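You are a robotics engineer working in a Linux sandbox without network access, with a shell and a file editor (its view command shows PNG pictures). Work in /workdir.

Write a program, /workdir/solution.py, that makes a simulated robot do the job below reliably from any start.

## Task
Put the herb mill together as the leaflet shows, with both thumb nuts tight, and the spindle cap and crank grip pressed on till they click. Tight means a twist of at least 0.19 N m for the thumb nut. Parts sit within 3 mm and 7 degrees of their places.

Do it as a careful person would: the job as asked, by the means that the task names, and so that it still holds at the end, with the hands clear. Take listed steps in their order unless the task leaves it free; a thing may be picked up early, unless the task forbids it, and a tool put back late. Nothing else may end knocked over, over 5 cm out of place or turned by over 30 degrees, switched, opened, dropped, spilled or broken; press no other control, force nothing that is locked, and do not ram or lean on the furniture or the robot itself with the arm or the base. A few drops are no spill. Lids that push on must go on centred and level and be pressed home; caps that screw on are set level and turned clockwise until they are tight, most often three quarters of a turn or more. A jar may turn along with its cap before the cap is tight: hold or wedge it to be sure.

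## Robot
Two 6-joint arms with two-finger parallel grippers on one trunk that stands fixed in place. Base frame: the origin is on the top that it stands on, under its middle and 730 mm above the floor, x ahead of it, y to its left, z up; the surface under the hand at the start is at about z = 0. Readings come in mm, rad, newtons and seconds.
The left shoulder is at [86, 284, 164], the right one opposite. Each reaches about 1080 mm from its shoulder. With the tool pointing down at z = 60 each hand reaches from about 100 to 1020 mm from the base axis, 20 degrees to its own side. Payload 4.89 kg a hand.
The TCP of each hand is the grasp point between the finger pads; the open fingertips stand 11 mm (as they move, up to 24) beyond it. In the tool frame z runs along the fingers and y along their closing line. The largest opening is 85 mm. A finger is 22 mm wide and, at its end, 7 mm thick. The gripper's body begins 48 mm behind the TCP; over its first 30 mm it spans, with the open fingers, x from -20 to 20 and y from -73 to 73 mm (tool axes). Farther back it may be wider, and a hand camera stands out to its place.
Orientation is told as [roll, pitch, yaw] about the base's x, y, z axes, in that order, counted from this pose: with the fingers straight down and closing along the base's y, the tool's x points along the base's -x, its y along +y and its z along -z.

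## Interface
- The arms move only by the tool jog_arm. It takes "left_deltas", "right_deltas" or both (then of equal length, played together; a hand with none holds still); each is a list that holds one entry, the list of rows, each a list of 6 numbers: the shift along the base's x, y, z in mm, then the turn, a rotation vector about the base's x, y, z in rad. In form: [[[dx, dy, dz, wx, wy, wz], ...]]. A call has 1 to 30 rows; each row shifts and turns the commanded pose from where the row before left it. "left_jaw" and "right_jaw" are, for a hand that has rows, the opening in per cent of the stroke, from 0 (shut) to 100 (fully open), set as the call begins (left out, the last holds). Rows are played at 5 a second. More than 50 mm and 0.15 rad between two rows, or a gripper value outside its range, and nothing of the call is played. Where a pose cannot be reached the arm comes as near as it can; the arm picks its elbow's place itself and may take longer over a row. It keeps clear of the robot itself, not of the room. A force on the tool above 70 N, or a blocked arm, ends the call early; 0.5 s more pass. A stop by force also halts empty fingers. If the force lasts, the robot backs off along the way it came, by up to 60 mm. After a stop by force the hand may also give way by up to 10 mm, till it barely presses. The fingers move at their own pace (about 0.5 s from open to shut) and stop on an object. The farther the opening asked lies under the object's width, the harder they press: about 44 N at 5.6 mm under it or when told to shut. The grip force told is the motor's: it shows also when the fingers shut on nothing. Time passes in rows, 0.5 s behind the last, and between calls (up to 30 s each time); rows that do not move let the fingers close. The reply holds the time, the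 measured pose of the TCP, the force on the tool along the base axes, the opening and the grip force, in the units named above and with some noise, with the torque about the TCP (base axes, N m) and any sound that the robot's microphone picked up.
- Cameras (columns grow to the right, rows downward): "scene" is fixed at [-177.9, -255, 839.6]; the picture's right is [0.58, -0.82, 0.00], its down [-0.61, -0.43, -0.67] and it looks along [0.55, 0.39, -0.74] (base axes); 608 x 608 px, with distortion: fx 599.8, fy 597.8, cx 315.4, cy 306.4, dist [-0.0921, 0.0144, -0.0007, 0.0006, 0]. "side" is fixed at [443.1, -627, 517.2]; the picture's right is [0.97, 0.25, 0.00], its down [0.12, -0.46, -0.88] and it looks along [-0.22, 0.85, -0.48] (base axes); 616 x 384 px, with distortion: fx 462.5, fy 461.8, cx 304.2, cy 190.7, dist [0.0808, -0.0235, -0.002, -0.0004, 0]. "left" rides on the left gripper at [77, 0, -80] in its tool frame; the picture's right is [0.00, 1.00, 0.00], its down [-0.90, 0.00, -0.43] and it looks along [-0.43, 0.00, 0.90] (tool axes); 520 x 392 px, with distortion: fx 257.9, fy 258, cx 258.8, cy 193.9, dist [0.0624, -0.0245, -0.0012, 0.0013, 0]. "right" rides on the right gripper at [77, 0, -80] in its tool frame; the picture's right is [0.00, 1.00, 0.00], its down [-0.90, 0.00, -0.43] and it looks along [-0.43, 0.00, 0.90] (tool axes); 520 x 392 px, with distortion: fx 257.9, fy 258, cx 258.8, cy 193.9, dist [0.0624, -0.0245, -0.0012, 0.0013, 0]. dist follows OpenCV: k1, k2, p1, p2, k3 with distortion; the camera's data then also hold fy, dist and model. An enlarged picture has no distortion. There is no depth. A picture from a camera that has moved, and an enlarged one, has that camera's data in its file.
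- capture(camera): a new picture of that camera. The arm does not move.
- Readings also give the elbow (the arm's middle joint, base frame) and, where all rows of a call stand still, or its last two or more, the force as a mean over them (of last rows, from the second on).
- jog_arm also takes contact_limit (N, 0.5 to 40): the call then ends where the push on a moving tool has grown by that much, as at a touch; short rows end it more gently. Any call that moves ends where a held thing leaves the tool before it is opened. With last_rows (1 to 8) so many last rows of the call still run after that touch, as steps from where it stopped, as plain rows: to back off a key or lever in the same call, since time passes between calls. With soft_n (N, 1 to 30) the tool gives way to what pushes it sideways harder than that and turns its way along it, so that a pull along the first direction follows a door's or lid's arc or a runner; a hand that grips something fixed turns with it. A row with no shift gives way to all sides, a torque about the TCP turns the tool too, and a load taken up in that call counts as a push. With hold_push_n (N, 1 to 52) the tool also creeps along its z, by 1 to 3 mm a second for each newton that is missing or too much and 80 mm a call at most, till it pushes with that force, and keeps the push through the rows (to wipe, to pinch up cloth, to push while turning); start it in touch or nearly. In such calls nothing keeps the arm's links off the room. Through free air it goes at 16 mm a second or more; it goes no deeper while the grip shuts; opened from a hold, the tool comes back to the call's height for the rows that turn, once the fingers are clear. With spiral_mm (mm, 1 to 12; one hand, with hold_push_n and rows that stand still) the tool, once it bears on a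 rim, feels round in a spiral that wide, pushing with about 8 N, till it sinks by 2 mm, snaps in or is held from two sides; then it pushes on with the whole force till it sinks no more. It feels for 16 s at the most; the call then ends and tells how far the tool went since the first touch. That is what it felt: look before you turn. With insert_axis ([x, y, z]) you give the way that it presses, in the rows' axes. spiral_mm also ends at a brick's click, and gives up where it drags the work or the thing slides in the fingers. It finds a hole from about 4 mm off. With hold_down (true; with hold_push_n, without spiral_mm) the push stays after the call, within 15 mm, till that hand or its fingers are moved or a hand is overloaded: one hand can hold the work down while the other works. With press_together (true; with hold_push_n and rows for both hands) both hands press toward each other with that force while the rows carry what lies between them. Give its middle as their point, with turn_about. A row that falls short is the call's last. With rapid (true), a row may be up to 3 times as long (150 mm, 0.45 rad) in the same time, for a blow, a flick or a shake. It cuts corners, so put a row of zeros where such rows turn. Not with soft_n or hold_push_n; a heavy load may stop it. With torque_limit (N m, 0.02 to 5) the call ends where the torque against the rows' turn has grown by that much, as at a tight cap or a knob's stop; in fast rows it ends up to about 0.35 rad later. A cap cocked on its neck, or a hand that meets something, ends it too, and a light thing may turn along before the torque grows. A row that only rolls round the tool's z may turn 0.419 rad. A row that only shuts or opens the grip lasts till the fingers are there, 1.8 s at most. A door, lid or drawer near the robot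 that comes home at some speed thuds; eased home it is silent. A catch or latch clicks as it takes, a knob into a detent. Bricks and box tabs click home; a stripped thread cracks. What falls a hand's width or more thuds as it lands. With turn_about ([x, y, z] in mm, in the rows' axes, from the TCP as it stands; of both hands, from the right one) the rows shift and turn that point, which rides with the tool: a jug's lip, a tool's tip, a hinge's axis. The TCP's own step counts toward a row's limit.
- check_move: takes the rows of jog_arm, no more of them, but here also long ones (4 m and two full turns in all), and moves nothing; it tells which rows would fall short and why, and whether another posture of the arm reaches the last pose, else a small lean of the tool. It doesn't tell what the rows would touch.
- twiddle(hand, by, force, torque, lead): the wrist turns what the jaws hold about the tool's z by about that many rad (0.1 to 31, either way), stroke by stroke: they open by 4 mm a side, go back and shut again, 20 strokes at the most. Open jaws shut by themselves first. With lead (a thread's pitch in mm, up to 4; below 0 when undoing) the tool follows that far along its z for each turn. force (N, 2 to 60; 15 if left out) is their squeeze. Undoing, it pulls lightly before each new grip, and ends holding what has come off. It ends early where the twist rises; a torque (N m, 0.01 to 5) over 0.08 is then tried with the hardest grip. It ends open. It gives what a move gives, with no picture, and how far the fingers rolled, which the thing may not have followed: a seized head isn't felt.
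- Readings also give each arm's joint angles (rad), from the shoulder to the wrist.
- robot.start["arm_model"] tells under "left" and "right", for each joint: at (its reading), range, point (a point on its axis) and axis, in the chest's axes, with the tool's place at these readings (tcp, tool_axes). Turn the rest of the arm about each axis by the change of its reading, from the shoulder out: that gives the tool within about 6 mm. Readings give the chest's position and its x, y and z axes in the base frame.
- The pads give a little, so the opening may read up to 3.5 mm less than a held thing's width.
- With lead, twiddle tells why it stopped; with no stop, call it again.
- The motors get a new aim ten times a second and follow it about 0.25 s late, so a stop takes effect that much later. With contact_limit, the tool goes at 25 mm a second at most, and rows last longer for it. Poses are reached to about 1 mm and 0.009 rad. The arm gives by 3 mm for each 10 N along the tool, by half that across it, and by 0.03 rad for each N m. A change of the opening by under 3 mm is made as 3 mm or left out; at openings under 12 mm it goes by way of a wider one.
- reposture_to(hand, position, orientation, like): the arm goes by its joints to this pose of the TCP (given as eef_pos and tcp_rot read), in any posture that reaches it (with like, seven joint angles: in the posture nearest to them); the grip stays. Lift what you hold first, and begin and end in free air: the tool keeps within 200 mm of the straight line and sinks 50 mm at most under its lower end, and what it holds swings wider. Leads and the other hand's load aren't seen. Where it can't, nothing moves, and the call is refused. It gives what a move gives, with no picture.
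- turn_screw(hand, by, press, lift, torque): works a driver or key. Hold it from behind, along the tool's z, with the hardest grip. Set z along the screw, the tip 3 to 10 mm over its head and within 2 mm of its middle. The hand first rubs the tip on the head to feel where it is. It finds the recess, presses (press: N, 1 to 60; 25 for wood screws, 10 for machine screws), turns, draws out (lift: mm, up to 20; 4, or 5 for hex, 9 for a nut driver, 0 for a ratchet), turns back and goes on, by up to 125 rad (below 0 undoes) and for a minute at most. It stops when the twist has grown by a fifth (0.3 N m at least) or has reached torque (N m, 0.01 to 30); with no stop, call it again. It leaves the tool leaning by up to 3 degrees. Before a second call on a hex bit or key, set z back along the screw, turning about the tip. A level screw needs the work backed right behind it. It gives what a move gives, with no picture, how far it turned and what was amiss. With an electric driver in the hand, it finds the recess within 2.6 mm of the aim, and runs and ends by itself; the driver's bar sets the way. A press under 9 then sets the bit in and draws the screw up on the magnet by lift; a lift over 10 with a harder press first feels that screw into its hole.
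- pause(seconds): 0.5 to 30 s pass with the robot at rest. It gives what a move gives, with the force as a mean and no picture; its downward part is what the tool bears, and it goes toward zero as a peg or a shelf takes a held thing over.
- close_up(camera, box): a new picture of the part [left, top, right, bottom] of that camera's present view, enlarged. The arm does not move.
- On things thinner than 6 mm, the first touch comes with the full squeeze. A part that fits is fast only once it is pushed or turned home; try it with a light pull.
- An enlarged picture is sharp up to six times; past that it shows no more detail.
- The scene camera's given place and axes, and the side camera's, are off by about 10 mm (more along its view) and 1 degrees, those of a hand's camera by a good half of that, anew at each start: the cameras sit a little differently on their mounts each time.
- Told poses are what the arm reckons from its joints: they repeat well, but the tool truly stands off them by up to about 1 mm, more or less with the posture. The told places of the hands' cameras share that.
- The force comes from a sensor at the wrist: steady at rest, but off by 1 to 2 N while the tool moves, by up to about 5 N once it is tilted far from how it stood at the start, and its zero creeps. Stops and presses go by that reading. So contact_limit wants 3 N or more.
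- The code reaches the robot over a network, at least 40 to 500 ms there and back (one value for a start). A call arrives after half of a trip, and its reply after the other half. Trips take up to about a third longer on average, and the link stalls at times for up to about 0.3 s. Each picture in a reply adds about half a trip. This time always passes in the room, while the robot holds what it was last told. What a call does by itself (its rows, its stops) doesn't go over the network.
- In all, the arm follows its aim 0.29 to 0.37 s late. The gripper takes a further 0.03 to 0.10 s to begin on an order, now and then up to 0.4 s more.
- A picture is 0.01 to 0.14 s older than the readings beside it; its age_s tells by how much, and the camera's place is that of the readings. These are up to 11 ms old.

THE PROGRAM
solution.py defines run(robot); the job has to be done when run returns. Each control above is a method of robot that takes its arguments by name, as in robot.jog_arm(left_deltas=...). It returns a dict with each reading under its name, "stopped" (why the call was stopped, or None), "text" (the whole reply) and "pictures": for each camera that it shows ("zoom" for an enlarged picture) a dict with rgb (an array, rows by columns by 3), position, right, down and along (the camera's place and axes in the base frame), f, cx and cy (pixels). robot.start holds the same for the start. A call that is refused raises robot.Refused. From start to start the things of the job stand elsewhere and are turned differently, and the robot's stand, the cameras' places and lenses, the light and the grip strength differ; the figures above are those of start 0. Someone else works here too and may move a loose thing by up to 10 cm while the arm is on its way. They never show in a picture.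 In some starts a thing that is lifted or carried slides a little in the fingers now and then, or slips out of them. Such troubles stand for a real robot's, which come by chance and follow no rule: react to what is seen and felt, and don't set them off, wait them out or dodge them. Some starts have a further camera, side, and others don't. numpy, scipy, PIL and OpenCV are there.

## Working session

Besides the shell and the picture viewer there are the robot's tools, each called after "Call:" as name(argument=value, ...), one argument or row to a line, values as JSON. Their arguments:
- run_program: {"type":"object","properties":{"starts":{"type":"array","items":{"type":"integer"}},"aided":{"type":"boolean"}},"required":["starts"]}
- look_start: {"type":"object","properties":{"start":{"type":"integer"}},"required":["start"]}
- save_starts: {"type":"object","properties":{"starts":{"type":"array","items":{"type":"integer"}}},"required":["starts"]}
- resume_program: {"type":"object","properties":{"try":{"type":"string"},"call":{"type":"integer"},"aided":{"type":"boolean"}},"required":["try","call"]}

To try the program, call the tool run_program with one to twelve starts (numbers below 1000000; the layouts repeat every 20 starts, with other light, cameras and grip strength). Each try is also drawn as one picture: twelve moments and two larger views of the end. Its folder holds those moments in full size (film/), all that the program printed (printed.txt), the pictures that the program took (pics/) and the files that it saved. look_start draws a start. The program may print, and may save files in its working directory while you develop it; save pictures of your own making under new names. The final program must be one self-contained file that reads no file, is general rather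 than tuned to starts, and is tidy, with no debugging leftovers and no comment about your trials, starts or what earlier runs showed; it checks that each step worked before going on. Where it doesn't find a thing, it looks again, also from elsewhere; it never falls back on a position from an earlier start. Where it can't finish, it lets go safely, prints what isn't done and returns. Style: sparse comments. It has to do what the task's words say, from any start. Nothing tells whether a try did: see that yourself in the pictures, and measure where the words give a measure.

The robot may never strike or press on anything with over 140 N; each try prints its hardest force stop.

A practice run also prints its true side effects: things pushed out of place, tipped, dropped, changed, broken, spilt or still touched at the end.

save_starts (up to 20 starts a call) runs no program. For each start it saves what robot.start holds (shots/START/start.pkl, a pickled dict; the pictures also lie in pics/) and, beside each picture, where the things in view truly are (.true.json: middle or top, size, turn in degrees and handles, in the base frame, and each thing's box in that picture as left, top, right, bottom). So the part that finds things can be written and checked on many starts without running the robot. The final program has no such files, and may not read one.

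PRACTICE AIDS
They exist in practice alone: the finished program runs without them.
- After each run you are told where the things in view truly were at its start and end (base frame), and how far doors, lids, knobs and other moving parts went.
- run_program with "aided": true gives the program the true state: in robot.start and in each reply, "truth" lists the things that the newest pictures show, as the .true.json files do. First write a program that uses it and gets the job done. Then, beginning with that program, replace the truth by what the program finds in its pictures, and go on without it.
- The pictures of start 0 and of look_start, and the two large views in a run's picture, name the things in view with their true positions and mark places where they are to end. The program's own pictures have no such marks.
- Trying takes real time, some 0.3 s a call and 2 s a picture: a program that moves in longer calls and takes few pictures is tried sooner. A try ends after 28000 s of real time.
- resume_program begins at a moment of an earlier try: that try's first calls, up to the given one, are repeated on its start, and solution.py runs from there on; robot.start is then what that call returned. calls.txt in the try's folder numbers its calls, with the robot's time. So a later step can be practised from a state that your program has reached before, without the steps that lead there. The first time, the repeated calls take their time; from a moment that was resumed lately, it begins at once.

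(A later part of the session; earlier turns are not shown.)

```bash
cd /workdir && wc -l src/* && cat dev/mk.sh && cat src/a_geom* src/b_shapes*
```

```text
   84 src/a_geom.py
  252 src/b_shapes.py
  163 src/c_vision.py
  141 src/d_room.py
  286 src/e_hand.py
  135 src/f_survey.py
  327 src/g_bench.py
  530 src/h_job.py
 1918 total
#!/bin/bash
cd /workdir; cat src/*.py "$@" > solution.py; python3 -m py_compile solution.py
"""Assembles the herb mill. Lengths are in mm; poses are 4 x 4 matrices in the base frame."""
from contextlib import contextmanager, suppress
from functools import cached_property, partial
from itertools import islice, product
from typing import NamedTuple

import cv2
import numpy as np
from scipy.spatial.transform import Rotation

# ---------------------------------------------------------------- geometry

EX, EY, EZ = np.eye(3)
DOWN = np.diag([-1.0, 1.0, -1.0])
CORNERS = np.array([(x, y, z) for x in (-1, 1) for y in (-1, 1) for z in (-1, 1)], float)


def rot(vector):
    return Rotation.from_rotvec(vector).as_matrix()


def rotvec(matrix):
    return Rotation.from_matrix(matrix[:3, :3]).as_rotvec()


def frame(position=(0, 0, 0), matrix=np.eye(3)):
    pose = np.eye(4)
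    pose[:3, :3], pose[:3, 3] = matrix, position
    return pose


def shift(x=0.0, y=0.0, z=0.0):
    return frame((x, y, z))


def turn(degrees, axis=EZ):
    return frame(matrix=rot(np.radians(degrees) * axis))


def flat(x, y, yaw=0.0, z=0.0):
    return shift(x, y, z) @ turn(yaw)


def raised(pose, height):
    return shift(z=height) @ pose


def inv(pose):
    return frame(-pose[:3, :3].T @ pose[:3, 3], pose[:3, :3].T)


def apply(pose, points):
    return np.asarray(points, float) @ pose[:3, :3].T + pose[:3, 3]


def yaw_of(pose):
    return np.degrees(np.arctan2(pose[1, 0] - pose[0, 1], pose[0, 0] + pose[1, 1]))


def tilt_of(pose):
    return np.degrees(np.arccos(np.clip(pose[2, 2], -1, 1)))


def level(pose):
    return flat(*pose[:2, 3], yaw_of(pose), pose[2, 3])


def wrap(angle, period=360.0):
    return (angle + period / 2) % period - period / 2


def norm(vectors):
    return np.linalg.norm(vectors, axis=-1)


def unit(vectors):
    return vectors / np.maximum(norm(vectors), 1e-9)[..., None]


def spokes(count):
    angles = np.arange(count) * 2 * np.pi / count
    return np.c_[np.cos(angles), np.sin(angles), np.zeros(count)]


# ---------------------------------------------------------------- what things look like


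class Shape:
    """A thing's visible edges, and the convex solids that hide edges and that the arms avoid."""

    def __init__(self, spacing=2.0):
        self.spacing = spacing
        self.points, self.tangents = np.zeros((0, 3)), np.zeros((0, 3))
        self.solids, self.cones, self.blocks, self.rims = [], [], [], []

    def add(self, points, tangents):
        self.points = np.r_[self.points, points]
        self.tangents = np.r_[self.tangents, np.broadcast_to(tangents, points.shape)]
        return self

    def line(self, start, end, least=3):
        start, end = np.array(start, float), np.array(end, float)
        count = max(least, int(norm(end - start) / self.spacing))
        share = 0.04 + 0.92 * (np.arange(count)[:, None] + 0.5) / count
        return self.add(start + share * (end - start), unit(end - start))

    def polygon(self, corners, z):
        for start, end in zip(corners, corners[1:] + corners[:1]):
            self.line((*start, z), (*end, z))
        return self

    def rectangle(self, half_x, y0, y1, z):
        return self.polygon([(-half_x, y0), (half_x, y0), (half_x, y1), (-half_x, y1)], z)

    def circle(self, radius, z, x=0.0):
        self.rims.append((radius, z, x))
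        out = spokes(max(17, int(2 * np.pi * radius / self.spacing)))
        return self.add(out * radius + (x, 0, z), np.cross(EZ, out))

    def fluted(self, radius, z, flutes, depth, phase):
        self.rims.append((radius, z, 0.0))
        out = spokes(7 * flutes)
        wave = flutes * (np.arctan2(out[:, 1:2], out[:, :1]) - np.radians(phase))
        along = np.cross(EZ, out) - out * flutes * depth * np.sin(wave)
        return self.add(out * radius * (1 + depth * np.cos(wave)) + (0, 0, z), unit(along))

    def box(self, xs, ys, zs):
        low, high = np.sort(np.array([xs, ys, zs], float)).T
        self.solids.append((np.r_[np.eye(3), -np.eye(3)], np.r_[high, -low]))
        self.blocks.append([*(low + high) / 2, *(high - low) / 2, 0.0])
        return self

    def lathe(self, profile, x=0.0):
        """A turned body from (radius, height) pairs; its outline depends on the point of view."""
        out = spokes(20)
        for (r0, z0), (r1, z1) in zip(profile, profile[1:]):
            normals = unit(out - (r1 - r0) / (z1 - z0) * EZ)
            offsets = np.sum(normals * (out * r0 * 0.988 + (x, 0, z0)), 1)
            self.solids.append((np.r_[normals, [EZ, -EZ]], np.r_[offsets, z1 + 0.2, 0.2 - z0]))
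            self.cones.append((x, r0, z0, r1, z1))
            self.blocks.append([x, 0, (z0 + z1) / 2, 0, 0, (z1 - z0) / 2, max(r0, r1)])
        return self

    def hides(self, points, eye):
        hidden = np.zeros(len(points), bool)
        for normals, offsets in self.solids:
            rate = (eye - points) @ normals.T
            cut = (offsets - 0.35 - points @ normals.T) / np.where(rate == 0, 1e-12, rate)
            enter = np.where(rate < 0, cut, 0).max(1).clip(0)
            hidden |= enter < np.where(rate >= 0, cut, 1).min(1).clip(None, 1)
        return hidden

    def outline(self, eye):
        """Points and directions of the edges that can be seen from the eye."""
        edges = Shape(self.spacing).add(self.points, self.tangents)
        for x, r0, z0, r1, z1 in self.cones:
            dx, dy, dz = eye - (x, 0, z0)
            cosine = (r0 + (r1 - r0) / (z1 - z0) * dz) / max(np.hypot(dx, dy), 1e-6)
            if abs(cosine) < 0.85:
                for angle in np.arctan2(dy, dx) + np.array([-1, 1]) * np.arccos(cosine):
                    out = np.array([np.cos(angle), np.sin(angle), 0])
                    edges.line(out * r0 + (x, 0, z0), out * r1 + (x, 0, z1), 1)
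        seen = ~self.hides(edges.points, eye)
        return edges.points[seen], edges.tangents[seen]

    def grounded(self, pose):
        """The shape so turned, with its middle over the origin and its lowest point on the table."""
        points = self.points @ pose[:3, :3].T
        middle = (points.min(0) + points.max(0)) / 2
        return frame(-np.r_[middle[:2], points[:, 2].min()], pose[:3, :3])

    @cached_property
    def height(self):
        return max(block[2] + block[5] for block in self.blocks)

    @cached_property
    def balls(self):
        """Spheres (x, y, z, radius) that roughly fill the shape."""
        balls = []
        for *centre, hx, hy, hz, radius in self.blocks:
            half = np.array([hx + radius, hy + radius, hz])
            size = np.clip(half.min(), 3.0, 9.0)
            reach = np.maximum(half - size, 0)
            axes = [np.linspace(-r, r, int(np.ceil(r / 9)) + 1) for r in reach]
            grid = np.stack(np.meshgrid(*axes), -1).reshape(-1, 3)
            if radius:
                grid[:, :2] *= np.minimum(1, reach[0] / np.maximum(norm(grid[:, :2]), 1e-9))[:, None]
            balls.append(np.c_[grid + centre, np.full(len(grid), size)])
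        return np.concatenate(balls)


STUD_X, STUD_TOP, PIN_X, PIN_TOP = 62.0, 104.0, 70.2, 19.0
BUSH_TOP, FRONT_Y, FLOOR_Z = 66.2, -44.8, 10.0
SPINDLE_LENGTH, SPINDLE_SHOULDER, SPINDLE_IN_STAND = 109.0, 88.2, 4.0
GRIP_PROFILE = [(9, 0), (13, 16), (13, 25), (11, 29), (6, 31)]
PAD_LENGTH = 37.6
LEAFLET_LEAN, LEAFLET_HALF, LEAFLET_TOP = np.radians(59.0), 216.0, 266.0


def fingertip(opening):
    """How far the fingertips stand beyond the TCP."""
    return np.sqrt(57.0 ** 2 - (opening / 2 - 6) ** 2) - 32.8


def pads_shape(opening):
    shape, tip = Shape(1.6), fingertip(opening)
    root = tip - PAD_LENGTH
    for side in (-1, 1):
        face, inner, outer = side * (opening / 2 + np.array([0, 1.57, 6.62]))
        shape.line((-11.02, face, root), (-11.02, face, tip - 4.8)).line((-6.2, face, tip), (6.2, face, tip), 10)
        shape.line((11.02, inner, root), (11.02, inner, tip - 4.8))
        shape.line((11.02, outer, root), (11.02, outer, tip - 4.8))
        shape.line((11.02, inner, root), (11.02, outer, root), 7).line((11.02, face, root), (-11.02, face, root), 6)
        shape.line((9.42, face, tip - 1.23), (9.42, outer, tip - 1.23), 7)
    return shape


def fingers_shape(opening):
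    shape, tip = Shape(), fingertip(opening)
    for side in (-1, 1):
        face = side * (opening / 2 - 0.3)
        shape.box((-11.8, 11.8), (face, face + side * 8), (tip - PAD_LENGTH, tip + 0.3))
        shape.box((-9, 9), (face, face + side * 16), (tip - PAD_LENGTH, tip - 3))
        shape.box((-19, 19), (face + side, face + side * 45), (-90, tip - PAD_LENGTH - 1))
    return shape


def housing_shape():
    shape = Shape(4.0).rectangle(74.75, -46.75, 46.75, 66).rectangle(80, -80, 55, 0).rectangle(79.8, -79.8, 54.8, 8)
    shape.box((-80, 80), (-80, 55), (0, 8)).box((-70, 70), (-44.7, 44.7), (0, 52))
    shape.box((-75, 75), (-47, 47), (52, 66))
    shape.spacing = 2.0
    shape.circle(25.9, 66).circle(9.03, BUSH_TOP).circle(5.5, BUSH_TOP)
    for x in (-STUD_X, STUD_X):
        shape.circle(7.5, 90.1, x).lathe([(7.5, 66), (7.5, 90.1)], x).lathe([(3, 90.1), (3, STUD_TOP)], x)
    return shape


def drawer_shape():
    shape = Shape(3.0).rectangle(27.7, 0.6, 79, 31).rectangle(24.2, 3.9, 75.7, 31)
    shape.spacing = 2.0
    shape.rectangle(29.8, -7.4, 0, 38).rectangle(29.8, -7.4, 0, 0)
    for x in (-8, 8):
        shape.line((x, -25, 19), (x, -13.5, 19))
    shape.box((-27.7, 27.7), (0, 79), (0, 31)).box((-29.8, 29.8), (-7.4, 0), (0, 38))
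    return shape.box((-6, 6), (-26, -7.4), (13, 25))


def spindle_shape():
    shape = Shape(3.0).lathe([(4, 0), (4, SPINDLE_SHOULDER)]).circle(4, SPINDLE_SHOULDER).circle(4, 0.5)
    shape.spacing = 0.5
    shape.rectangle(2.25, -2.25, 2.25, SPINDLE_LENGTH).rectangle(2.8, -2.8, 2.8, SPINDLE_LENGTH - 0.5)
    return shape.box((-2.8, 2.8), (-2.8, 2.8), (SPINDLE_SHOULDER, SPINDLE_LENGTH - 0.5))


def stand_shape():
    shape = Shape(2.5).rectangle(27.3, -27.3, 27.3, 30).rectangle(27.4, -27.4, 27.4, 0).circle(4.8, 30)
    return shape.box((-27.4, 27.4), (-27.4, 27.4), (0, 30))


def hopper_shape():
    corners = [(74, -13), (74, 13), (60.2, 26.9), (-60.2, 26.9)]
    corners += [(-x, -y) for x, y in corners]
    shape = Shape(4.0).polygon(corners, 3.5).polygon(corners, 0)
    shape.box((-60, 60), (-26.9, 26.9), (0, 3.5)).box((-74, 74), (-13, 13), (0, 3.5))
    shape.spacing = 2.0
    shape.lathe([(21, 3.5), (30, 26), (30, 42)])
    for radius in (30, 26.95, 10.05, 4.65):
        shape.circle(radius, 42)
    for side in (-1, 1):
        shape.circle(4.1, 3.5, side * STUD_X)
        shape.line((side * 10, 4, 42), (side * 26, 4, 42)).line((side * 10, -4, 42), (side * 26, -4, 42))
    return shape


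def crank_shape():
    bar = [(10, -6.8), (79, -6.8), (79, 6.8), (10, 6.8)]
    shape = Shape(2.5).polygon(bar, 4.8).polygon(bar, 0).box((9, 79), (-6.8, 6.8), (0, 4.8))
    shape.spacing = 1.5
    shape.circle(10.75, 11.9).circle(10.75, 0).lathe([(10.75, 0), (10.75, 11.9)]).rectangle(3.3, -3.3, 3.3, 11.9)
    return shape.lathe([(3, 4.8), (3, PIN_TOP - 1)], PIN_X).circle(2.05, PIN_TOP, PIN_X)


def cone_shape():
    shape = Shape(1.5).lathe([(15.2, 0), (15.2, 8), (8.4, 20)])
    for radius, z in ((15.46, 0), (15.46, 8), (8.63, 20), (4.26, 20)):
        shape.fluted(radius, z, 12, 0.038, -0.66 * z)
    return shape


def leaflet_shape():
    """The card's border and ruled lines; its origin is the middle of its lower edge."""
    shape, up = Shape(7.0), np.array([np.cos(LEAFLET_LEAN), 0, np.sin(LEAFLET_LEAN)])
    for height in (0, 93, 178, 263, 300):
        shape.line(height * up - 205 * EY, height * up + 205 * EY)
    for y in (-210, -100.5, 0, 100.5, 210):
        shape.line(y * EY, y * EY + 263 * up)
    return shape


def turned(profile, rims, spacing=1.5):
    shape = Shape(spacing).lathe(profile)
    for radius, z in rims:
        shape.circle(radius, z)
    return shape


SHAPES = {
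    "housing": housing_shape(),
    "drawer": drawer_shape(),
    "stand": stand_shape(),
    "packet": Shape(2.5).rectangle(21, -35, 35, 20).rectangle(21, -35, 35, 0).box((-21, 21), (-35, 35), (0, 20)),
    "mill": Shape().box((-80, 80), (-80, 55), (0, 66)).box((-85, 85), (-30, 30), (66, 173)),
    "way": Shape().box((-46, 46), (-165, -45), (0, 60)),
    "mount": Shape().lathe([(52, 0), (52, 45), (38, 46), (38, 92)]).box((-115, 72), (-28, 28), (90, 114)),
    "spindle": spindle_shape(),
    "spring": turned([(7.4, 1), (7.4, 11)], [(7.4, 10.5), (5.4, 10.5), (7.4, 1)], 1.0),
    "cone": cone_shape(),
    "ring": turned([(25, 0), (25, 30)], [(25, 30), (19.45, 30), (25, 0)], 2.0),
    "hopper": hopper_shape(),
    "nut": turned([(7.8, 0), (7.8, 7.5), (12.3, 7.9), (12.3, 22)],
                  [(12.3, 22), (3.45, 22), (12.3, 7.9), (7.8, 0), (3.45, 0)], 1.2),
    "crank": crank_shape(),
    "cap": turned([(10, 0), (10, 12), (7, 15)], [(5.5, 0), (10, 0), (10, 12), (7, 15)], 1.2),
    "grip": turned(GRIP_PROFILE, GRIP_PROFILE[:-1]),
}
LYING = {"spring": turned([(7, 1), (7, 11)], [(7, z) for z in (0.3, 3, 6, 9, 11.7)], 1.0),
         "cone": turned([(15.6, 0), (15.6, 8), (8.6, 20)], [(15.6, 0), (8.6, 20)], 1.2),
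         "grip": turned(GRIP_PROFILE, GRIP_PROFILE[::4], 1.2)}


def seen_as(kind, pose):
    """The shape that shows in pictures; some parts have other edges when they lie on their side."""
    return LYING[kind] if kind in LYING and 45 < tilt_of(pose) < 150 else SHAPES[kind]
```

```bash
cd /workdir && cat src/c_vision*
```

```text
# ---------------------------------------------------------------- fitting shapes to pictures


class View:
    """An undistorted picture, its camera's pose, and what may block its sight, the fingers first."""

    def __init__(self, picture, pose, blockers=()):
        self.rgb, self.pose, self.blockers = picture["rgb"], pose, list(blockers)
        self.focal, self.centre = picture["f"], np.array([picture["cx"], picture["cy"]])
        self.size = np.array(self.rgb.shape[1::-1])
        self.image = cv2.GaussianBlur(self.rgb.astype(np.float32), (0, 0), 0.9)
        self.field, self.grain = edge_field(self.image)
        self.blurred = {0: self.field}

    def pixels(self, points):
        local = apply(inv(self.pose), points)
        return local[..., :2] / np.maximum(local[..., 2:], 1.0) * self.focal + self.centre

    def inside(self, pixels, border=3):
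        return np.all((pixels > border) & (pixels < self.size - 1 - border), -1)

    def blocked(self, points):
        hidden = np.zeros(len(points), bool)
        for pose, shape in self.blockers:
            hidden |= shape.hides(apply(inv(pose), points), apply(inv(pose), self.pose[:3, 3]))
        return hidden

    @cached_property
    def clear(self):
        """A mask of the picture that is 0 where the fingers are."""
        pose, fingers = self.blockers[0]
        mask = np.ones(self.rgb.shape[:2], np.float32)
        for *centre, hx, hy, hz, _ in fingers.blocks:
            corners = apply(pose, centre + CORNERS * (hx, hy, hz))
            cv2.fillConvexPoly(mask, cv2.convexHull(self.pixels(corners).astype(np.int32)), 0)
        return mask

    def edges(self, shape, pose):
        points, tangents = shape.outline(apply(inv(pose), self.pose[:3, 3]))
        placed = apply(pose, points)
        seen = self.inside(self.pixels(placed)) & ~self.blocked(placed)
        return points[seen], tangents[seen]

    def trace(self, points, tangents, poses):
        """Pixels and edge directions for a stack of poses."""
        local = inv(self.pose) @ poses
        at = points @ local[..., :3, :3].swapaxes(-1, -2) + local[..., None, :3, 3]
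        along = tangents @ local[..., :3, :3].swapaxes(-1, -2)
        ray = at[..., :2] / np.maximum(at[..., 2:], 1.0)
        return ray * self.focal + self.centre, unit(along[..., :2] - ray * along[..., 2:])

    def agreement(self, points, tangents, poses, blur=0):
        """Per pose and point: 1 where the picture has an edge that runs the same way."""
        if blur not in self.blurred:
            self.blurred[blur] = cv2.GaussianBlur(self.field, (0, 0), blur)
        pixels, along = self.trace(points, tangents, poses)
        at = np.clip(np.rint(pixels), 0, self.size - 1).astype(int)
        field = self.blurred[blur][at[..., 1], at[..., 0]]
        ax, ay = along[..., 0], along[..., 1]
        return (field[..., 0] * (ay * ay - ax * ax) - field[..., 1] * 2 * ax * ay) * self.inside(pixels)

    def nearest_edges(self, points, tangents, pose, reach):
        """Lines (normal, offset) of the picture's edges next to the points, and which were found."""
        pixels, along = self.trace(points, tangents, pose)
        normals = np.c_[-along[:, 1], along[:, 0]]
        steps = np.arange(-reach - 1.0, reach + 1.1, 0.5)
        profile = 0.0
        for aside in (-1.5, 0.0, 1.5):
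            at = (pixels + aside * along)[:, None] + normals[:, None] * steps[:, None]
            profile += cv2.remap(self.image, at.astype(np.float32), None, cv2.INTER_LINEAR,
                                 borderMode=cv2.BORDER_REPLICATE) / 3
        slope = norm(profile[:, 2:] - profile[:, :-2])
        before, peak, after, steps = slope[:, :-2], slope[:, 1:-1], slope[:, 2:], steps[2:-2]
        merit = np.sqrt(peak) * np.exp(-(steps / reach) ** 2)
        merit *= (peak >= after) & (peak > before) & (peak > 0.8 * self.grain)
        best = np.arange(len(points)), merit.argmax(1)
        bend = np.minimum(before[best] - 2 * peak[best] + after[best], -1e-6)
        offsets = steps[best[1]] + 0.25 * (before[best] - after[best]) / bend
        return normals, np.sum(pixels * normals, 1) + offsets, merit[best] > 0


def edge_field(image, grain=None):
    """Edge direction as a doubled angle, with a length that saturates above the picture's grain."""
    gx, gy = (cv2.Sobel(image, cv2.CV_32F, *order, scale=1 / 8) for order in ((1, 0), (0, 1)))
    xx, yy, xy = (gx * gx).sum(2), (gy * gy).sum(2), (gx * gy).sum(2)
    grain = grain or max(2.2 * float(np.sqrt(np.percentile((xx + yy)[::3, ::3], 35))), 1.5)
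    return np.dstack([xx - yy, 2 * xy]) / (xx + yy + grain ** 2)[..., None], grain


def nudged(pose, sixes, axes):
    """The pose, shifted (mm) and turned (degrees) along and about the given axes by each row of six."""
    moves = np.tile(np.eye(4), (len(sixes), 1, 1))
    moves[:, :3, :3], moves[:, :3, 3] = rot(np.radians(sixes[:, 3:])), sixes[:, :3]
    return axes @ moves @ inv(axes) @ pose


def search(shape, views, guess, spans, axes):
    """Coarse-to-fine search for the best-matching poses within the spans (mm and degrees)."""
    sights = [(view, *view.edges(shape, guess)) for view in views]
    sights = [(view, p[::1 + len(p) // 260], t[::1 + len(p) // 260]) for view, p, t in sights if len(p)]
    if not sights:
        return np.zeros((1, 6))
    probes = nudged(guess, np.r_[np.zeros((1, 6)), np.eye(6)], axes)
    traces = [view.trace(p, t, probes)[0] for view, p, t in sights]
    gain = np.max([norm(trace[1:] - trace[0]).mean(1) for trace in traces], 0) + 1e-6
    cell = 2
    while np.prod(2 * np.rint(spans * gain / cell) + 1) > 5000:
        cell *= 2
    counts = np.rint(spans * gain / cell)
    grid = np.stack(np.meshgrid(*[np.arange(-n, n + 1) for n in counts]), -1).reshape(-1, 6) * cell / gain
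    around = np.stack(np.meshgrid(*[[-1, 0, 1] if span else [0] for span in spans]), -1).reshape(-1, 6)
    while True:
        poses = nudged(guess, grid, axes)
        score = sum(view.agreement(p, t, poses, 0.55 * cell if cell > 1 else 0).sum(1) for view, p, t in sights)
        best = []
        for index in np.argsort(-score)[:400]:
            if all(np.abs((grid[index] - other) * gain).max() > 1.5 * cell for other in best):
                best.append(grid[index])
                if len(best) == (3 if cell == 1 else min(24, 2500 // len(around))):
                    break
        if cell == 1:
            return np.array(best)
        cell //= 2
        limit = spans + 2 * cell / gain
        grid = (np.array(best)[:, None] + around * cell / gain).reshape(-1, 6).clip(-limit, limit)


def refine(shape, views, guess, six, sigmas, axes):
    """Robust least squares on the nearest edges; sigmas say how far each freedom may stray."""
    free = np.flatnonzero(sigmas)
    six = six.copy()
    for reach in (3.0, 2.5, 2.0, 2.0):
        pose, sights = nudged(guess, six[None], axes)[0], []
        for view in views:
            points, tangents = view.edges(shape, pose)
            if len(points):
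                normals, offsets, found = view.nearest_edges(points, tangents, pose, reach)
                sights.append((view, points[found], tangents[found], normals[found], offsets[found]))
        for _ in range(3 if sights else 0):
            poses = nudged(guess, np.r_[[six], six + 0.01 * np.eye(6)[free]], axes)
            errors = np.hstack([np.sum(view.trace(p, t, poses)[0] * n, -1) - d for view, p, t, n, d in sights])
            slopes, weights = (errors[1:] - errors[0]) / 0.01, 0.3 / (1 + (errors[0] * 3 / reach) ** 2)
            prior = sigmas[free] ** -2.0
            six[free] -= np.linalg.solve((slopes * weights) @ slopes.T + np.diag(prior),
                                         (slopes * weights) @ errors[0] + prior * six[free])
    return nudged(guess, six[None], axes)[0]


def match(shape, views, pose):
    """How well the pictures bear out the shape at this pose: about 0 for not at all, 1 at best."""
    scores = np.concatenate([view.agreement(*view.edges(shape, pose), pose) for view in views])
    return float(scores.sum() / max(len(scores), 25))


def locate(shape, views, guess, spans, sigmas=None, axes=None):
    """The best pose near the guess, and its match."""
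    spans, axes = np.array(spans, float), level(guess) if axes is None else axes
    sigmas = spans if sigmas is None else np.array(sigmas, float)
    poses = [refine(shape, views, guess, six, sigmas, axes) for six in search(shape, views, guess, spans, axes)]
    scores = [match(shape, views, pose) for pose in poses]
    return poses[int(np.argmax(scores))], max(scores)
```

```bash
cd /workdir && cat src/d_room* src/e_hand*
```

```text
# ---------------------------------------------------------------- the room and what the arms must avoid

UPPER_ARM, FOREARM, WRIST_OFFSET, WRIST_LINK, TOOL_LENGTH = 425.0, 392.0, 134.0, 100.0, 242.0


class Thing:
    def __init__(self, kind, pose, known=True):
        self.kind, self.shape, self.pose = kind, SHAPES[kind], pose
        self.known, self.strayed, self.fitted, self.fast = known, False, False, False

    @property
    def upright(self):
        return tilt_of(self.pose) < 20

    @property
    def middle(self):
        return apply(self.pose, (0, 0, self.shape.height / 2))

    def gaps(self, points):
        blocks = np.array(self.shape.blocks)
        out = np.abs(apply(inv(self.pose), points)[:, None] - blocks[:, :3]) - blocks[:, 3:6]
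        aside = norm(np.maximum(out[..., :2], 0)) + np.minimum(out[..., :2].max(-1), 0) - blocks[:, 6]
        both = np.stack([aside, out[..., 2]], -1)
        return (norm(np.maximum(both, 0)) + np.minimum(both.max(-1), 0)).min(1)


def string(start, end, radius, count):
    """Spheres in a row; start and end may be stacks of points."""
    share = np.linspace(0, 1, count)[:, None]
    centres = np.asarray(start, float)[..., None, :] * (1 - share) + np.asarray(end, float)[..., None, :] * share
    return np.concatenate([centres, np.full((*centres.shape[:-1], 1), radius)], -1)


def gaps_between(balls, others):
    apart = np.sum(balls[..., :3] ** 2, -1)[..., None] + np.sum(others[..., :3] ** 2, -1)[..., None, :]
    apart -= 2 * balls[..., :3] @ others[..., :3].swapaxes(-1, -2)
    return (np.sqrt(np.maximum(apart, 0)) - balls[..., 3:] - others[..., None, :, 3]).min((-1, -2))


def placed(poses, balls):
    centres = balls[:, :3] @ poses[..., :3, :3].swapaxes(-1, -2) + poses[..., None, :3, 3]
    return np.concatenate([centres, np.broadcast_to(balls[:, 3:], (*centres.shape[:-1], 1))], -1)


def lowest(balls):
    return (balls[..., 2] - balls[..., 3]).min(-1)


def hand_balls(opening):
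    tip, face = fingertip(opening), opening / 2
    balls = [(0, 0, -100, 41), (0, 0, -130, 42), (79, 0, -88, 23), (52, 0, -104, 20), (-44, 0, -94, 23),
             (-44, 0, -118, 23)]
    for side in (-1, 1):
        for x in (-1, 1):
            balls += [(6 * x, side * (face + 3.3), tip - 5.5, 5), (5 * x, side * (face + 6), tip - 14, 7),
                      (5 * x, side * (face + 6), tip - 27, 8), (11 * x, side * (face + 9), tip - 45, 9),
                      (11 * x, side * (face / 2 + 11), tip / 2 - 61, 9)]
        knuckle, elbow = np.array([0, side * (face + 24), tip - 50]), np.array([0, side * 59, -66 - face / 2])
        balls += [(*knuckle, 11), (*(knuckle + elbow) / 2, 12), (*elbow, 13), (0, side * 30, -82, 20)]
    return np.array(balls, float)


MOUNTING, POLE = Thing("mount", np.eye(4)), string((-10, 0, 130), (-270, 0, 850), 30, 28)


class Room:
    def __init__(self):
        self.left_wall, self.far_wall, self.leaflet, self.things = None, None, None, []

    def fixed_gaps(self, balls):
        """Distances of spheres from the walls, the leaflet, the neighbouring work and the trunk; least per pose."""
        centres, radii = balls[..., :3], balls[..., 3]
        x, y, z = np.moveaxis(apply(inv(self.leaflet), centres), -1, 0)
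        face = np.maximum(z * np.cos(LEAFLET_LEAN) - x * np.sin(LEAFLET_LEAN) - 6, z - LEAFLET_TOP)
        beside = np.abs(y) - LEAFLET_HALF
        neighbour = ((centres - (self.far_wall - 135, self.left_wall - 865, 305)) * (-1, 1, 1)).max(-1)
        gaps = np.min([np.where((face > 0) & (beside > 0), np.hypot(face, beside), np.maximum(face, beside)), neighbour,
                       self.left_wall - centres[..., 1], self.far_wall - centres[..., 0]], 0)
        near = norm(centres - (0, 0, 80)) < 220
        gaps[near] = np.minimum(gaps[near], MOUNTING.gaps(centres[near]))
        return np.minimum((gaps - radii).min(-1), gaps_between(balls, POLE))

    def thing_gaps(self, balls, skip=()):
        gaps = np.full(balls.shape[:-1], 100.0)
        low = balls[..., 2] - balls[..., 3] < 230
        for thing in self.things:
            near = low & (norm(balls[..., :2] - thing.pose[:2, 3]) < 160 + balls[..., 3])
            if thing.known and thing not in skip and near.any():
                gaps[near] = np.minimum(gaps[near], thing.gaps(balls[near][:, :3]) - balls[near][:, 3])
        return gaps.min(-1)

    @contextmanager
    def supposing(self, things):
        """Plans for a while as if these were the things on the table."""
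        actual, self.things = self.things, things
        try:
            yield
        finally:
            self.things = actual


class Arm:
    """Closed-form kinematics; the left arm is worked as the mirror image of the right one."""

    def __init__(self, shoulder):
        self.shoulder = np.array(shoulder, float)
        self.base, self.mirror = self.shoulder[:2], np.array([1, -np.sign(shoulder[1]), 1])

    def solve(self, poses):
        """For a stack of tool poses: link spheres, slack to the limits (mm), and the unwrapped yaw."""
        tool_x, tool_z = poses[:, :3, 0] * self.mirror, poses[:, :3, 2] * self.mirror
        wrist = (poses[:, :3, 3] - self.shoulder) * self.mirror - TOOL_LENGTH * tool_z
        radius = np.maximum(norm(wrist[:, :2]), WRIST_OFFSET)
        swing = np.arctan2(wrist[:, 1], wrist[:, 0]) - np.arcsin(WRIST_OFFSET / radius)
        out = np.c_[np.cos(swing), np.sin(swing), 0 * swing]
        side = np.cross(EZ, out)
        link = unit(np.cross(tool_z, side))
        knee = wrist - WRIST_LINK * link - WRIST_OFFSET * side
        ahead, span = np.sum(knee * out, 1), norm(knee)
        lean = np.arctan2(ahead, knee[:, 2]) - np.arccos(
            np.clip((UPPER_ARM ** 2 + span ** 2 - FOREARM ** 2) / (2 * UPPER_ARM * span), -1, 1))
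        elbow = UPPER_ARM * (np.sin(lean)[:, None] * out + np.cos(lean)[:, None] * EZ)
        roll = np.arctan2(np.sum(np.cross(tool_x, link) * tool_z, 1), -np.sum(tool_x * link, 1))
        origin = 0 * wrist
        links = np.concatenate([
            string(origin - 130 * EZ, origin, 66, 4), string(60 * side, 150 * side, 66, 3),
            string(138 * side + 0.15 * elbow, 138 * side + elbow, 52, 9),
            string(elbow + 150 * side, elbow + 10 * side, 64, 4),
            string(elbow + 7 * side, knee + 7 * side, 44, 10), string(knee - 18 * side, knee + 134 * side, 50, 4),
            string(wrist - 120 * link, wrist, 46, 3), string(wrist - 25 * tool_z, wrist + 75 * tool_z, 48, 3)], 1)
        slack = np.min([radius - 165, 805 - span, span - 158, 500 * (2.95 - np.abs(roll)), 500 * (lean + 1.5),
                        300 * (norm(np.cross(tool_z, side)) - 0.35), gaps_between(links[:, -6:], links[:, :14])], 0)
        links[..., :3] = links[..., :3] * self.mirror + self.shoulder
        return links, slack, np.degrees(swing - roll) * self.mirror[1]


def tool_pose(position, yaw, pitch=0.0):
    """Fingers down; a positive pitch leans the hand away from its camera's side."""
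    return frame(position) @ turn(yaw) @ turn(pitch, EY) @ frame(matrix=DOWN)


# ---------------------------------------------------------------- moving a hand and looking with it

FLIP = frame(matrix=DOWN)
PICTURE, STROKE, PALM = np.array([520.0, 392.0]), 85.0, 48.0
CRUISE, RISES = 55.0, (0, 14, 30, 55, 80, 110, 145, 190)
STANCES = [(0, 0), (20, 0), (35, 0), (0, 0.25), (20, 0.25), (0, 0.5), (45, -0.25), (55, -0.5)]  # pitch, slant
HUBS = list(product((230, 330, 430), range(-300, 301, 100), (130, 240)))


class Failed(Exception):
    """A step did not work."""


class NoWay(Failed):
    """The arm cannot get there."""


class Lost(Exception):
    """A thing was looked for everywhere, in vain."""


def told_pose(picture):
    axes = np.c_[picture["right"], picture["down"], picture["along"]]
    return frame(picture["position"], Rotation.from_matrix(axes).as_matrix())


def rows_between(poses):
    return [np.r_[b[:3, 3] - a[:3, 3], rotvec(b @ inv(a))].tolist() for a, b in zip(poses, poses[1:])]


def around(shape, pose, margin):
    """Points that enclose the shape at the pose, with a margin."""
    points = apply(pose, shape.points[::3])
    return (points[:, None] + margin * np.r_[np.eye(3), -np.eye(3)]).reshape(-1, 3)


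class Hand:
    def __init__(self, robot, side, room):
        self.robot, self.side, self.room, self.other = robot, side, room, None
        self.arm = Arm(np.add(robot.start["arm_model"][side]["point"][0], robot.start["chest position"]))
        self.lens = robot.start["pictures"][side]
        self.load, self.grasp, self.grip, self.snapped = None, None, None, False
        self.read(robot.start)
        self.aim, self.rests = self.pose, 3
        self.mount = self.told_mount = inv(self.pose) @ told_pose(self.lens)

    def read(self, reply):
        self.reply = reply
        self.pose = frame(reply[self.side + "_eef_pos"],
                          Rotation.from_euler("xyz", reply[self.side + "_tcp_rot"]).as_matrix() @ DOWN)
        self.opening = float(np.clip(reply[self.side + "_gripper_width"], 0, STROKE))
        self.twist = reply[self.side + "_moment"][2]
        self.snapped |= "snap" in reply["text"]
        if self.load:
            self.load.pose = self.pose @ self.grasp

    @property
    def yaw(self):
        return yaw_of(self.aim @ FLIP)

    @property
    def carried(self):
        return (self.load, self.grasp) if self.load else None

    def lose_aim(self):
        self.aim, self.rests = self.pose, 0

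    def play(self, poses, opening=None, **options):
        """Runs through the poses, one row each; returns why it stopped early, if it did."""
        if opening is not None:
            options[self.side + "_jaw"] = float(np.clip(100 * opening / STROKE, 0, 100))
        for first in range(0, len(poses), 30):
            stretch = [self.aim, *poses[first:first + 30]]
            self.read(self.robot.jog_arm(**{self.side + "_deltas": [rows_between(stretch)]}, **options))
            self.aim, stopped = stretch[-1], self.reply["stopped"]
            if stopped and "row's line" in stopped:
                way = unit(self.aim[:3, 3] - stretch[0][:3, 3])
                self.aim = shift(*way * (way @ (self.pose - self.aim)[:3, 3])) @ self.aim
            elif stopped or "hold_push_n" in options or "out of reach" in self.reply["text"]:
                self.lose_aim()
            if self.load and (self.opening < max(self.grip.width - 4.5, 1) or "left the tool" in (stopped or "")):
                part, self.load = self.load, None
                part.known, part.strayed = False, True
                raise Failed(f"the {part.kind} slipped out of the fingers")
            if stopped:
                return stopped
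        return None

    def rest(self):
        """In free air the tool scatters about its commanded pose, so the mean of its stops tells that pose."""
        self.rests += 1
        gain = max(1 / self.rests, 0.15)
        self.aim = frame(self.aim[:3, 3] + gain * (self.pose - self.aim)[:3, 3],
                         rot(gain * rotvec(self.pose @ inv(self.aim))) @ self.aim[:3, :3])

    def line(self, start, end, step=35.0):
        """Poses after start up to end, turning the way that the wrist's range allows."""
        first, last = yaw_of(start @ FLIP), yaw_of(end @ FLIP)
        swing = wrap(last - first)
        swing += 360 * np.round((np.diff(self.arm.solve(np.array([start, end]))[2])[0] - swing) / 360)
        lean, way = rotvec(turn(-last) @ end @ inv(start) @ turn(first)), end[:3, 3] - start[:3, 3]
        count = int(np.ceil(max(norm(way) / step, (np.radians(abs(swing)) + norm(lean)) / 0.14, 1)))
        share = np.arange(1, count + 1)[:, None] / count
        poses = np.tile(np.eye(4), (count, 1, 1))
        poses[:, :3, :3] = rot(np.radians(first + share * swing) * EZ) @ rot(share * lean)
        poses[:, :3, :3] = poses[:, :3, :3] @ (turn(-first) @ start)[:3, :3]
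        poses[:, :3, 3] = start[:3, 3] + share * way
        return poses

    def move(self, pose, step=35.0, still=0, opening=None, **options):
        return self.play([*self.line(self.aim, pose, step), *[pose] * still], opening, **options)

    def set_opening(self, opening):
        self.play([self.aim] * 2, opening)

    def let_go(self, extra=12.0):
        self.load = None
        self.set_opening(self.opening + extra)

    def balls(self):
        return np.r_[self.arm.solve(self.pose[None])[0][0], placed(self.pose, hand_balls(self.opening))]

    def slack(self, poses, opening, load=None, skip=(), margin=12.0):
        """Per pose, the mm to spare over the arm's limits and the margins kept from everything."""
        poses = np.array(poses)
        links, limits, _ = self.arm.solve(poses)
        hand = placed(poses, hand_balls(opening))
        gaps = [limits, 100 * (lowest(hand) + 1), lowest(links[:, 16:]) - 8, self.room.thing_gaps(links[:, 4:], skip) - 4]
        if load:
            hand = np.concatenate([hand, placed(poses @ load[1], load[0].shape.balls)], 1)
            skip = (*skip, load[0])
        moving = np.concatenate([links[:, 4:], hand], 1)
        gaps += [self.room.fixed_gaps(moving) - max(margin, 6), gaps_between(moving, self.other.balls()) - 15,
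                 gaps_between(hand, links[:, :7]) - 14, gaps_between(hand, links[:, 7:30]) - 5,
                 self.room.thing_gaps(hand, skip) - margin]
        return np.min(gaps, 0)

    def route(self, goal, opening, margin):
        """The easiest free way: straight up, across (by a hub if need be) and straight down; or None."""
        start, load = self.aim, self.carried
        slack = partial(self.slack, opening=opening, load=load, margin=margin)
        floor, room = slack([start, goal], margin=0).clip(None, 0)
        if room < 0:
            return None
        columns = []
        for end, other in ((start, goal), (goal, start)):
            heights = np.unique([*RISES, max((other - end)[2, 3], 0)])
            column = np.array([raised(end, height) for height in heights])
            reached = np.minimum.accumulate(slack(column, margin=0)) >= floor - 1
            columns.append(list(column[reached & (slack(column) >= floor - 1)]))
        midway = self.line(start, goal)
        hubs = np.array([frame(hub, midway[len(midway) // 2][:3, :3]) for hub in HUBS])
        hubs, checked = list(hubs[slack(hubs) > 15]), {}
        body = np.r_[hand_balls(opening), placed(load[1], load[0].shape.balls)] if load else hand_balls(opening)
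        cruise = CRUISE * (norm((goal - start)[:2, 3]) > 100)
        too_low = {id(pose): max(cruise - lowest(placed(pose, body)), 0) for pose in sum(columns, hubs)}

        def effort(way):
            length = norm(np.diff([pose[:3, 3] for pose in way], axis=0)).sum()
            return length + sum(60 + 12 * too_low[id(pose)] for pose in way[1:-1])

        def is_free(a, b, leaving):
            if (id(a), id(b)) not in checked:
                across = np.r_[[a], self.line(a, b)]
                least = np.minimum(floor - 1 + 2 * np.arange(len(across)), 0) * leaving
                checked[id(a), id(b)] = (np.abs(np.diff(self.arm.solve(across)[2])).max() < 60
                                         and np.all(slack(across) >= least))
            return checked[id(a), id(b)]

        ways = [[start, up, *via, down, goal] for up, down in product(*columns) for via in [(), *zip(hubs)]]
        for way in sorted(ways, key=effort)[:600]:
            if all(is_free(a, b, a is way[1]) for a, b in zip(way[1:-2], way[2:-1])):
                legs = [[*self.line(a, b), b] for a, b in zip(way, way[1:]) if np.abs(a - b).max() > 1e-3]
                return [pose for leg in legs for pose in leg] or [goal]
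        return None

    def way_to(self, goal, opening, beyond=()):
        """A route from here that the robot itself also accepts, the poses beyond it included."""
        path = self.route(goal, opening, 12) or self.route(goal, opening, 5)
        if path:
            coarse = [self.aim, *path[::-(1 + len(path) // 27)][::-1], *beyond]
            if "fall short" not in self.robot.check_move(**{self.side + "_deltas": [rows_between(coarse)]})["text"]:
                return path
        return None

    def follow(self, path, opening=None):
        stopped = self.play([*path, path[-1]], opening)
        if stopped or norm((self.pose - path[-1])[:3, 3]) > 8:
            self.lose_aim()
            raise Failed(f"the {self.side} hand did not get through")
        self.rest()

    def travel(self, poses, opening=None):
        """Travels to the first of the poses that has room about it and a free way to it; returns its index."""
        width, tries = self.opening if opening is None else opening, 0
        for first in range(0, len(poses), 40):
            for index in first + np.flatnonzero(self.slack(poses[first:first + 40], width, self.carried, margin=2) > 0):
                path, tries = self.way_to(poses[index], width), tries + 1
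                if path:
                    self.follow(path, opening)
                    return index
                if tries == 40:
                    break
        raise NoWay(f"the {self.side} hand has no free way")

    def settle(self, goal):
        """Comes to a pose in free air as closely as the joints' steps allow."""
        for _ in range(3):
            if self.rests > 2 and norm((self.pose - goal)[:3, 3]) < 0.65 and norm(rotvec(self.pose @ inv(goal))) < 0.006:
                break
            self.move(goal, 12.0, still=1)
            self.rest()

    def rise(self, least=0.0):
        """Goes straight up until hand and load are clear of everything on the table."""
        heights = np.arange(least, 160, 8.0)
        poses = np.array([raised(self.aim, height) for height in heights])
        if self.load:
            balls = placed(poses, np.r_[hand_balls(self.opening), placed(self.grasp, self.load.shape.balls)])
        else:
            balls = placed(poses, np.concatenate([hand_balls(width) for width in np.linspace(0, STROKE, 5)]))
        clear = (self.room.thing_gaps(balls, (self.load,)) > 6) & (lowest(balls) > 20)
        if self.move(poses[np.argmax(clear) if clear.any() else -1], 15.0, still=1):
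            raise Failed(f"the {self.side} hand is held back")
        self.rest()

    def free_roll(self, way, opening, skip):
        """By how many degrees the hand can roll where it stands, anticlockwise (1) or clockwise (-1)."""
        poses = [self.aim @ turn(-way * angle) for angle in range(10, 350, 10)]
        return 10 * int(np.argmax(self.slack(poses, opening, skip=skip, margin=3) < 0))

    def zoom(self, box):
        return self.robot.close_up(camera=self.side, box=[float(edge) for edge in box])["pictures"]["zoom"]

    def camera_at(self, position, yaw, pitch=0.0):
        """The tool pose that puts the hand's camera at this position."""
        return tool_pose(position, yaw, pitch) @ shift(*-self.mount[:3, 3])

    def calibrate(self):
        """Finds how the camera truly sits on the hand, from where it sees the open finger pads."""
        self.play([self.aim] * 3, STROKE)
        pads, told = np.eye(4), self.told_mount
        for box, span in (((0, 0, *PICTURE), 28), ((70, 170, 450, 392), 2)):
            view = View(self.zoom(box), told)
            pads, quality = locate(pads_shape(85.2), [view], pads, [span] * 3 + [0] * 3, [12, 12, 12, 2, 2, 2])
        self.mount = inv(pads) @ told
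        return quality

    def view(self, box, skip=()):
        """An enlarged view; all known things but the skipped ones may block it."""
        blockers = [(thing.pose, thing.shape) for thing in self.room.things if thing.known and thing not in skip]
        return View(self.zoom(box), self.pose @ self.mount, [(self.pose, fingers_shape(self.opening)), *blockers])

    def panorama(self):
        """The whole field of view in four enlarged, overlapping views."""
        return [self.view(np.r_[PICTURE * (x, y), PICTURE * (x + 0.54, y + 0.54)]) for x in (0, 0.46) for y in (0, 0.46)]

    def pixels(self, pose, points):
        local = apply(inv(pose @ self.mount), points)
        return local[:, :2] / np.maximum(local[:, 2:], 1) * self.lens["f"] + (self.lens["cx"], self.lens["cy"])

    def look(self, points, skip=()):
        """An enlarged view that takes in the points."""
        pixels = self.pixels(self.pose, points)
        half = PICTURE * np.clip((np.ptp(pixels, axis=0) / PICTURE).max(), 1 / 6, 1) / 2
        middle = np.clip((pixels.min(0) + pixels.max(0)) / 2, half, PICTURE - half)
        return self.view(np.r_[middle - half, middle + half], skip)

    def go_and_see(self, points, distance, slant=0.0, yaw=None, insist=1.0):
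        """Takes the camera to where it sees the points, as near to the distance, slant and yaw as may be."""
        yaw = self.yaw if yaw is None else yaw
        top = np.r_[(points.min(0) + points.max(0))[:2] / 2, points[:, 2].max()]
        points, poses, efforts = points[::1 + len(points) // 60], [], []
        for further, (pitch, lean), swing in product((0, 45, 110), STANCES, range(-180, 180, 20)):
            eye = top + (distance + further) * (EZ - (slant + lean) * turn(yaw + swing)[:3, 0])
            pose = self.camera_at(eye, yaw + swing, pitch)
            pixels = self.pixels(pose, points)
            unseen = np.any((pixels < 8) | (pixels > PICTURE - 8), 1)
            unseen |= (pixels[:, 1] > 250) & (np.abs(pixels[:, 0] - 260) > 95)
            efforts.append(further / 60 + 3 * abs(lean) + pitch / 40 + insist * abs(swing) / 150 + 12 * unseen.mean())
            poses.append(pose)
        room = self.slack(poses, self.opening if self.load else STROKE, self.carried, margin=0)
        self.travel(np.array(poses)[np.argsort(efforts - np.minimum(room, 16) / 3)], None if self.load else STROKE)
        self.play([self.aim])
```

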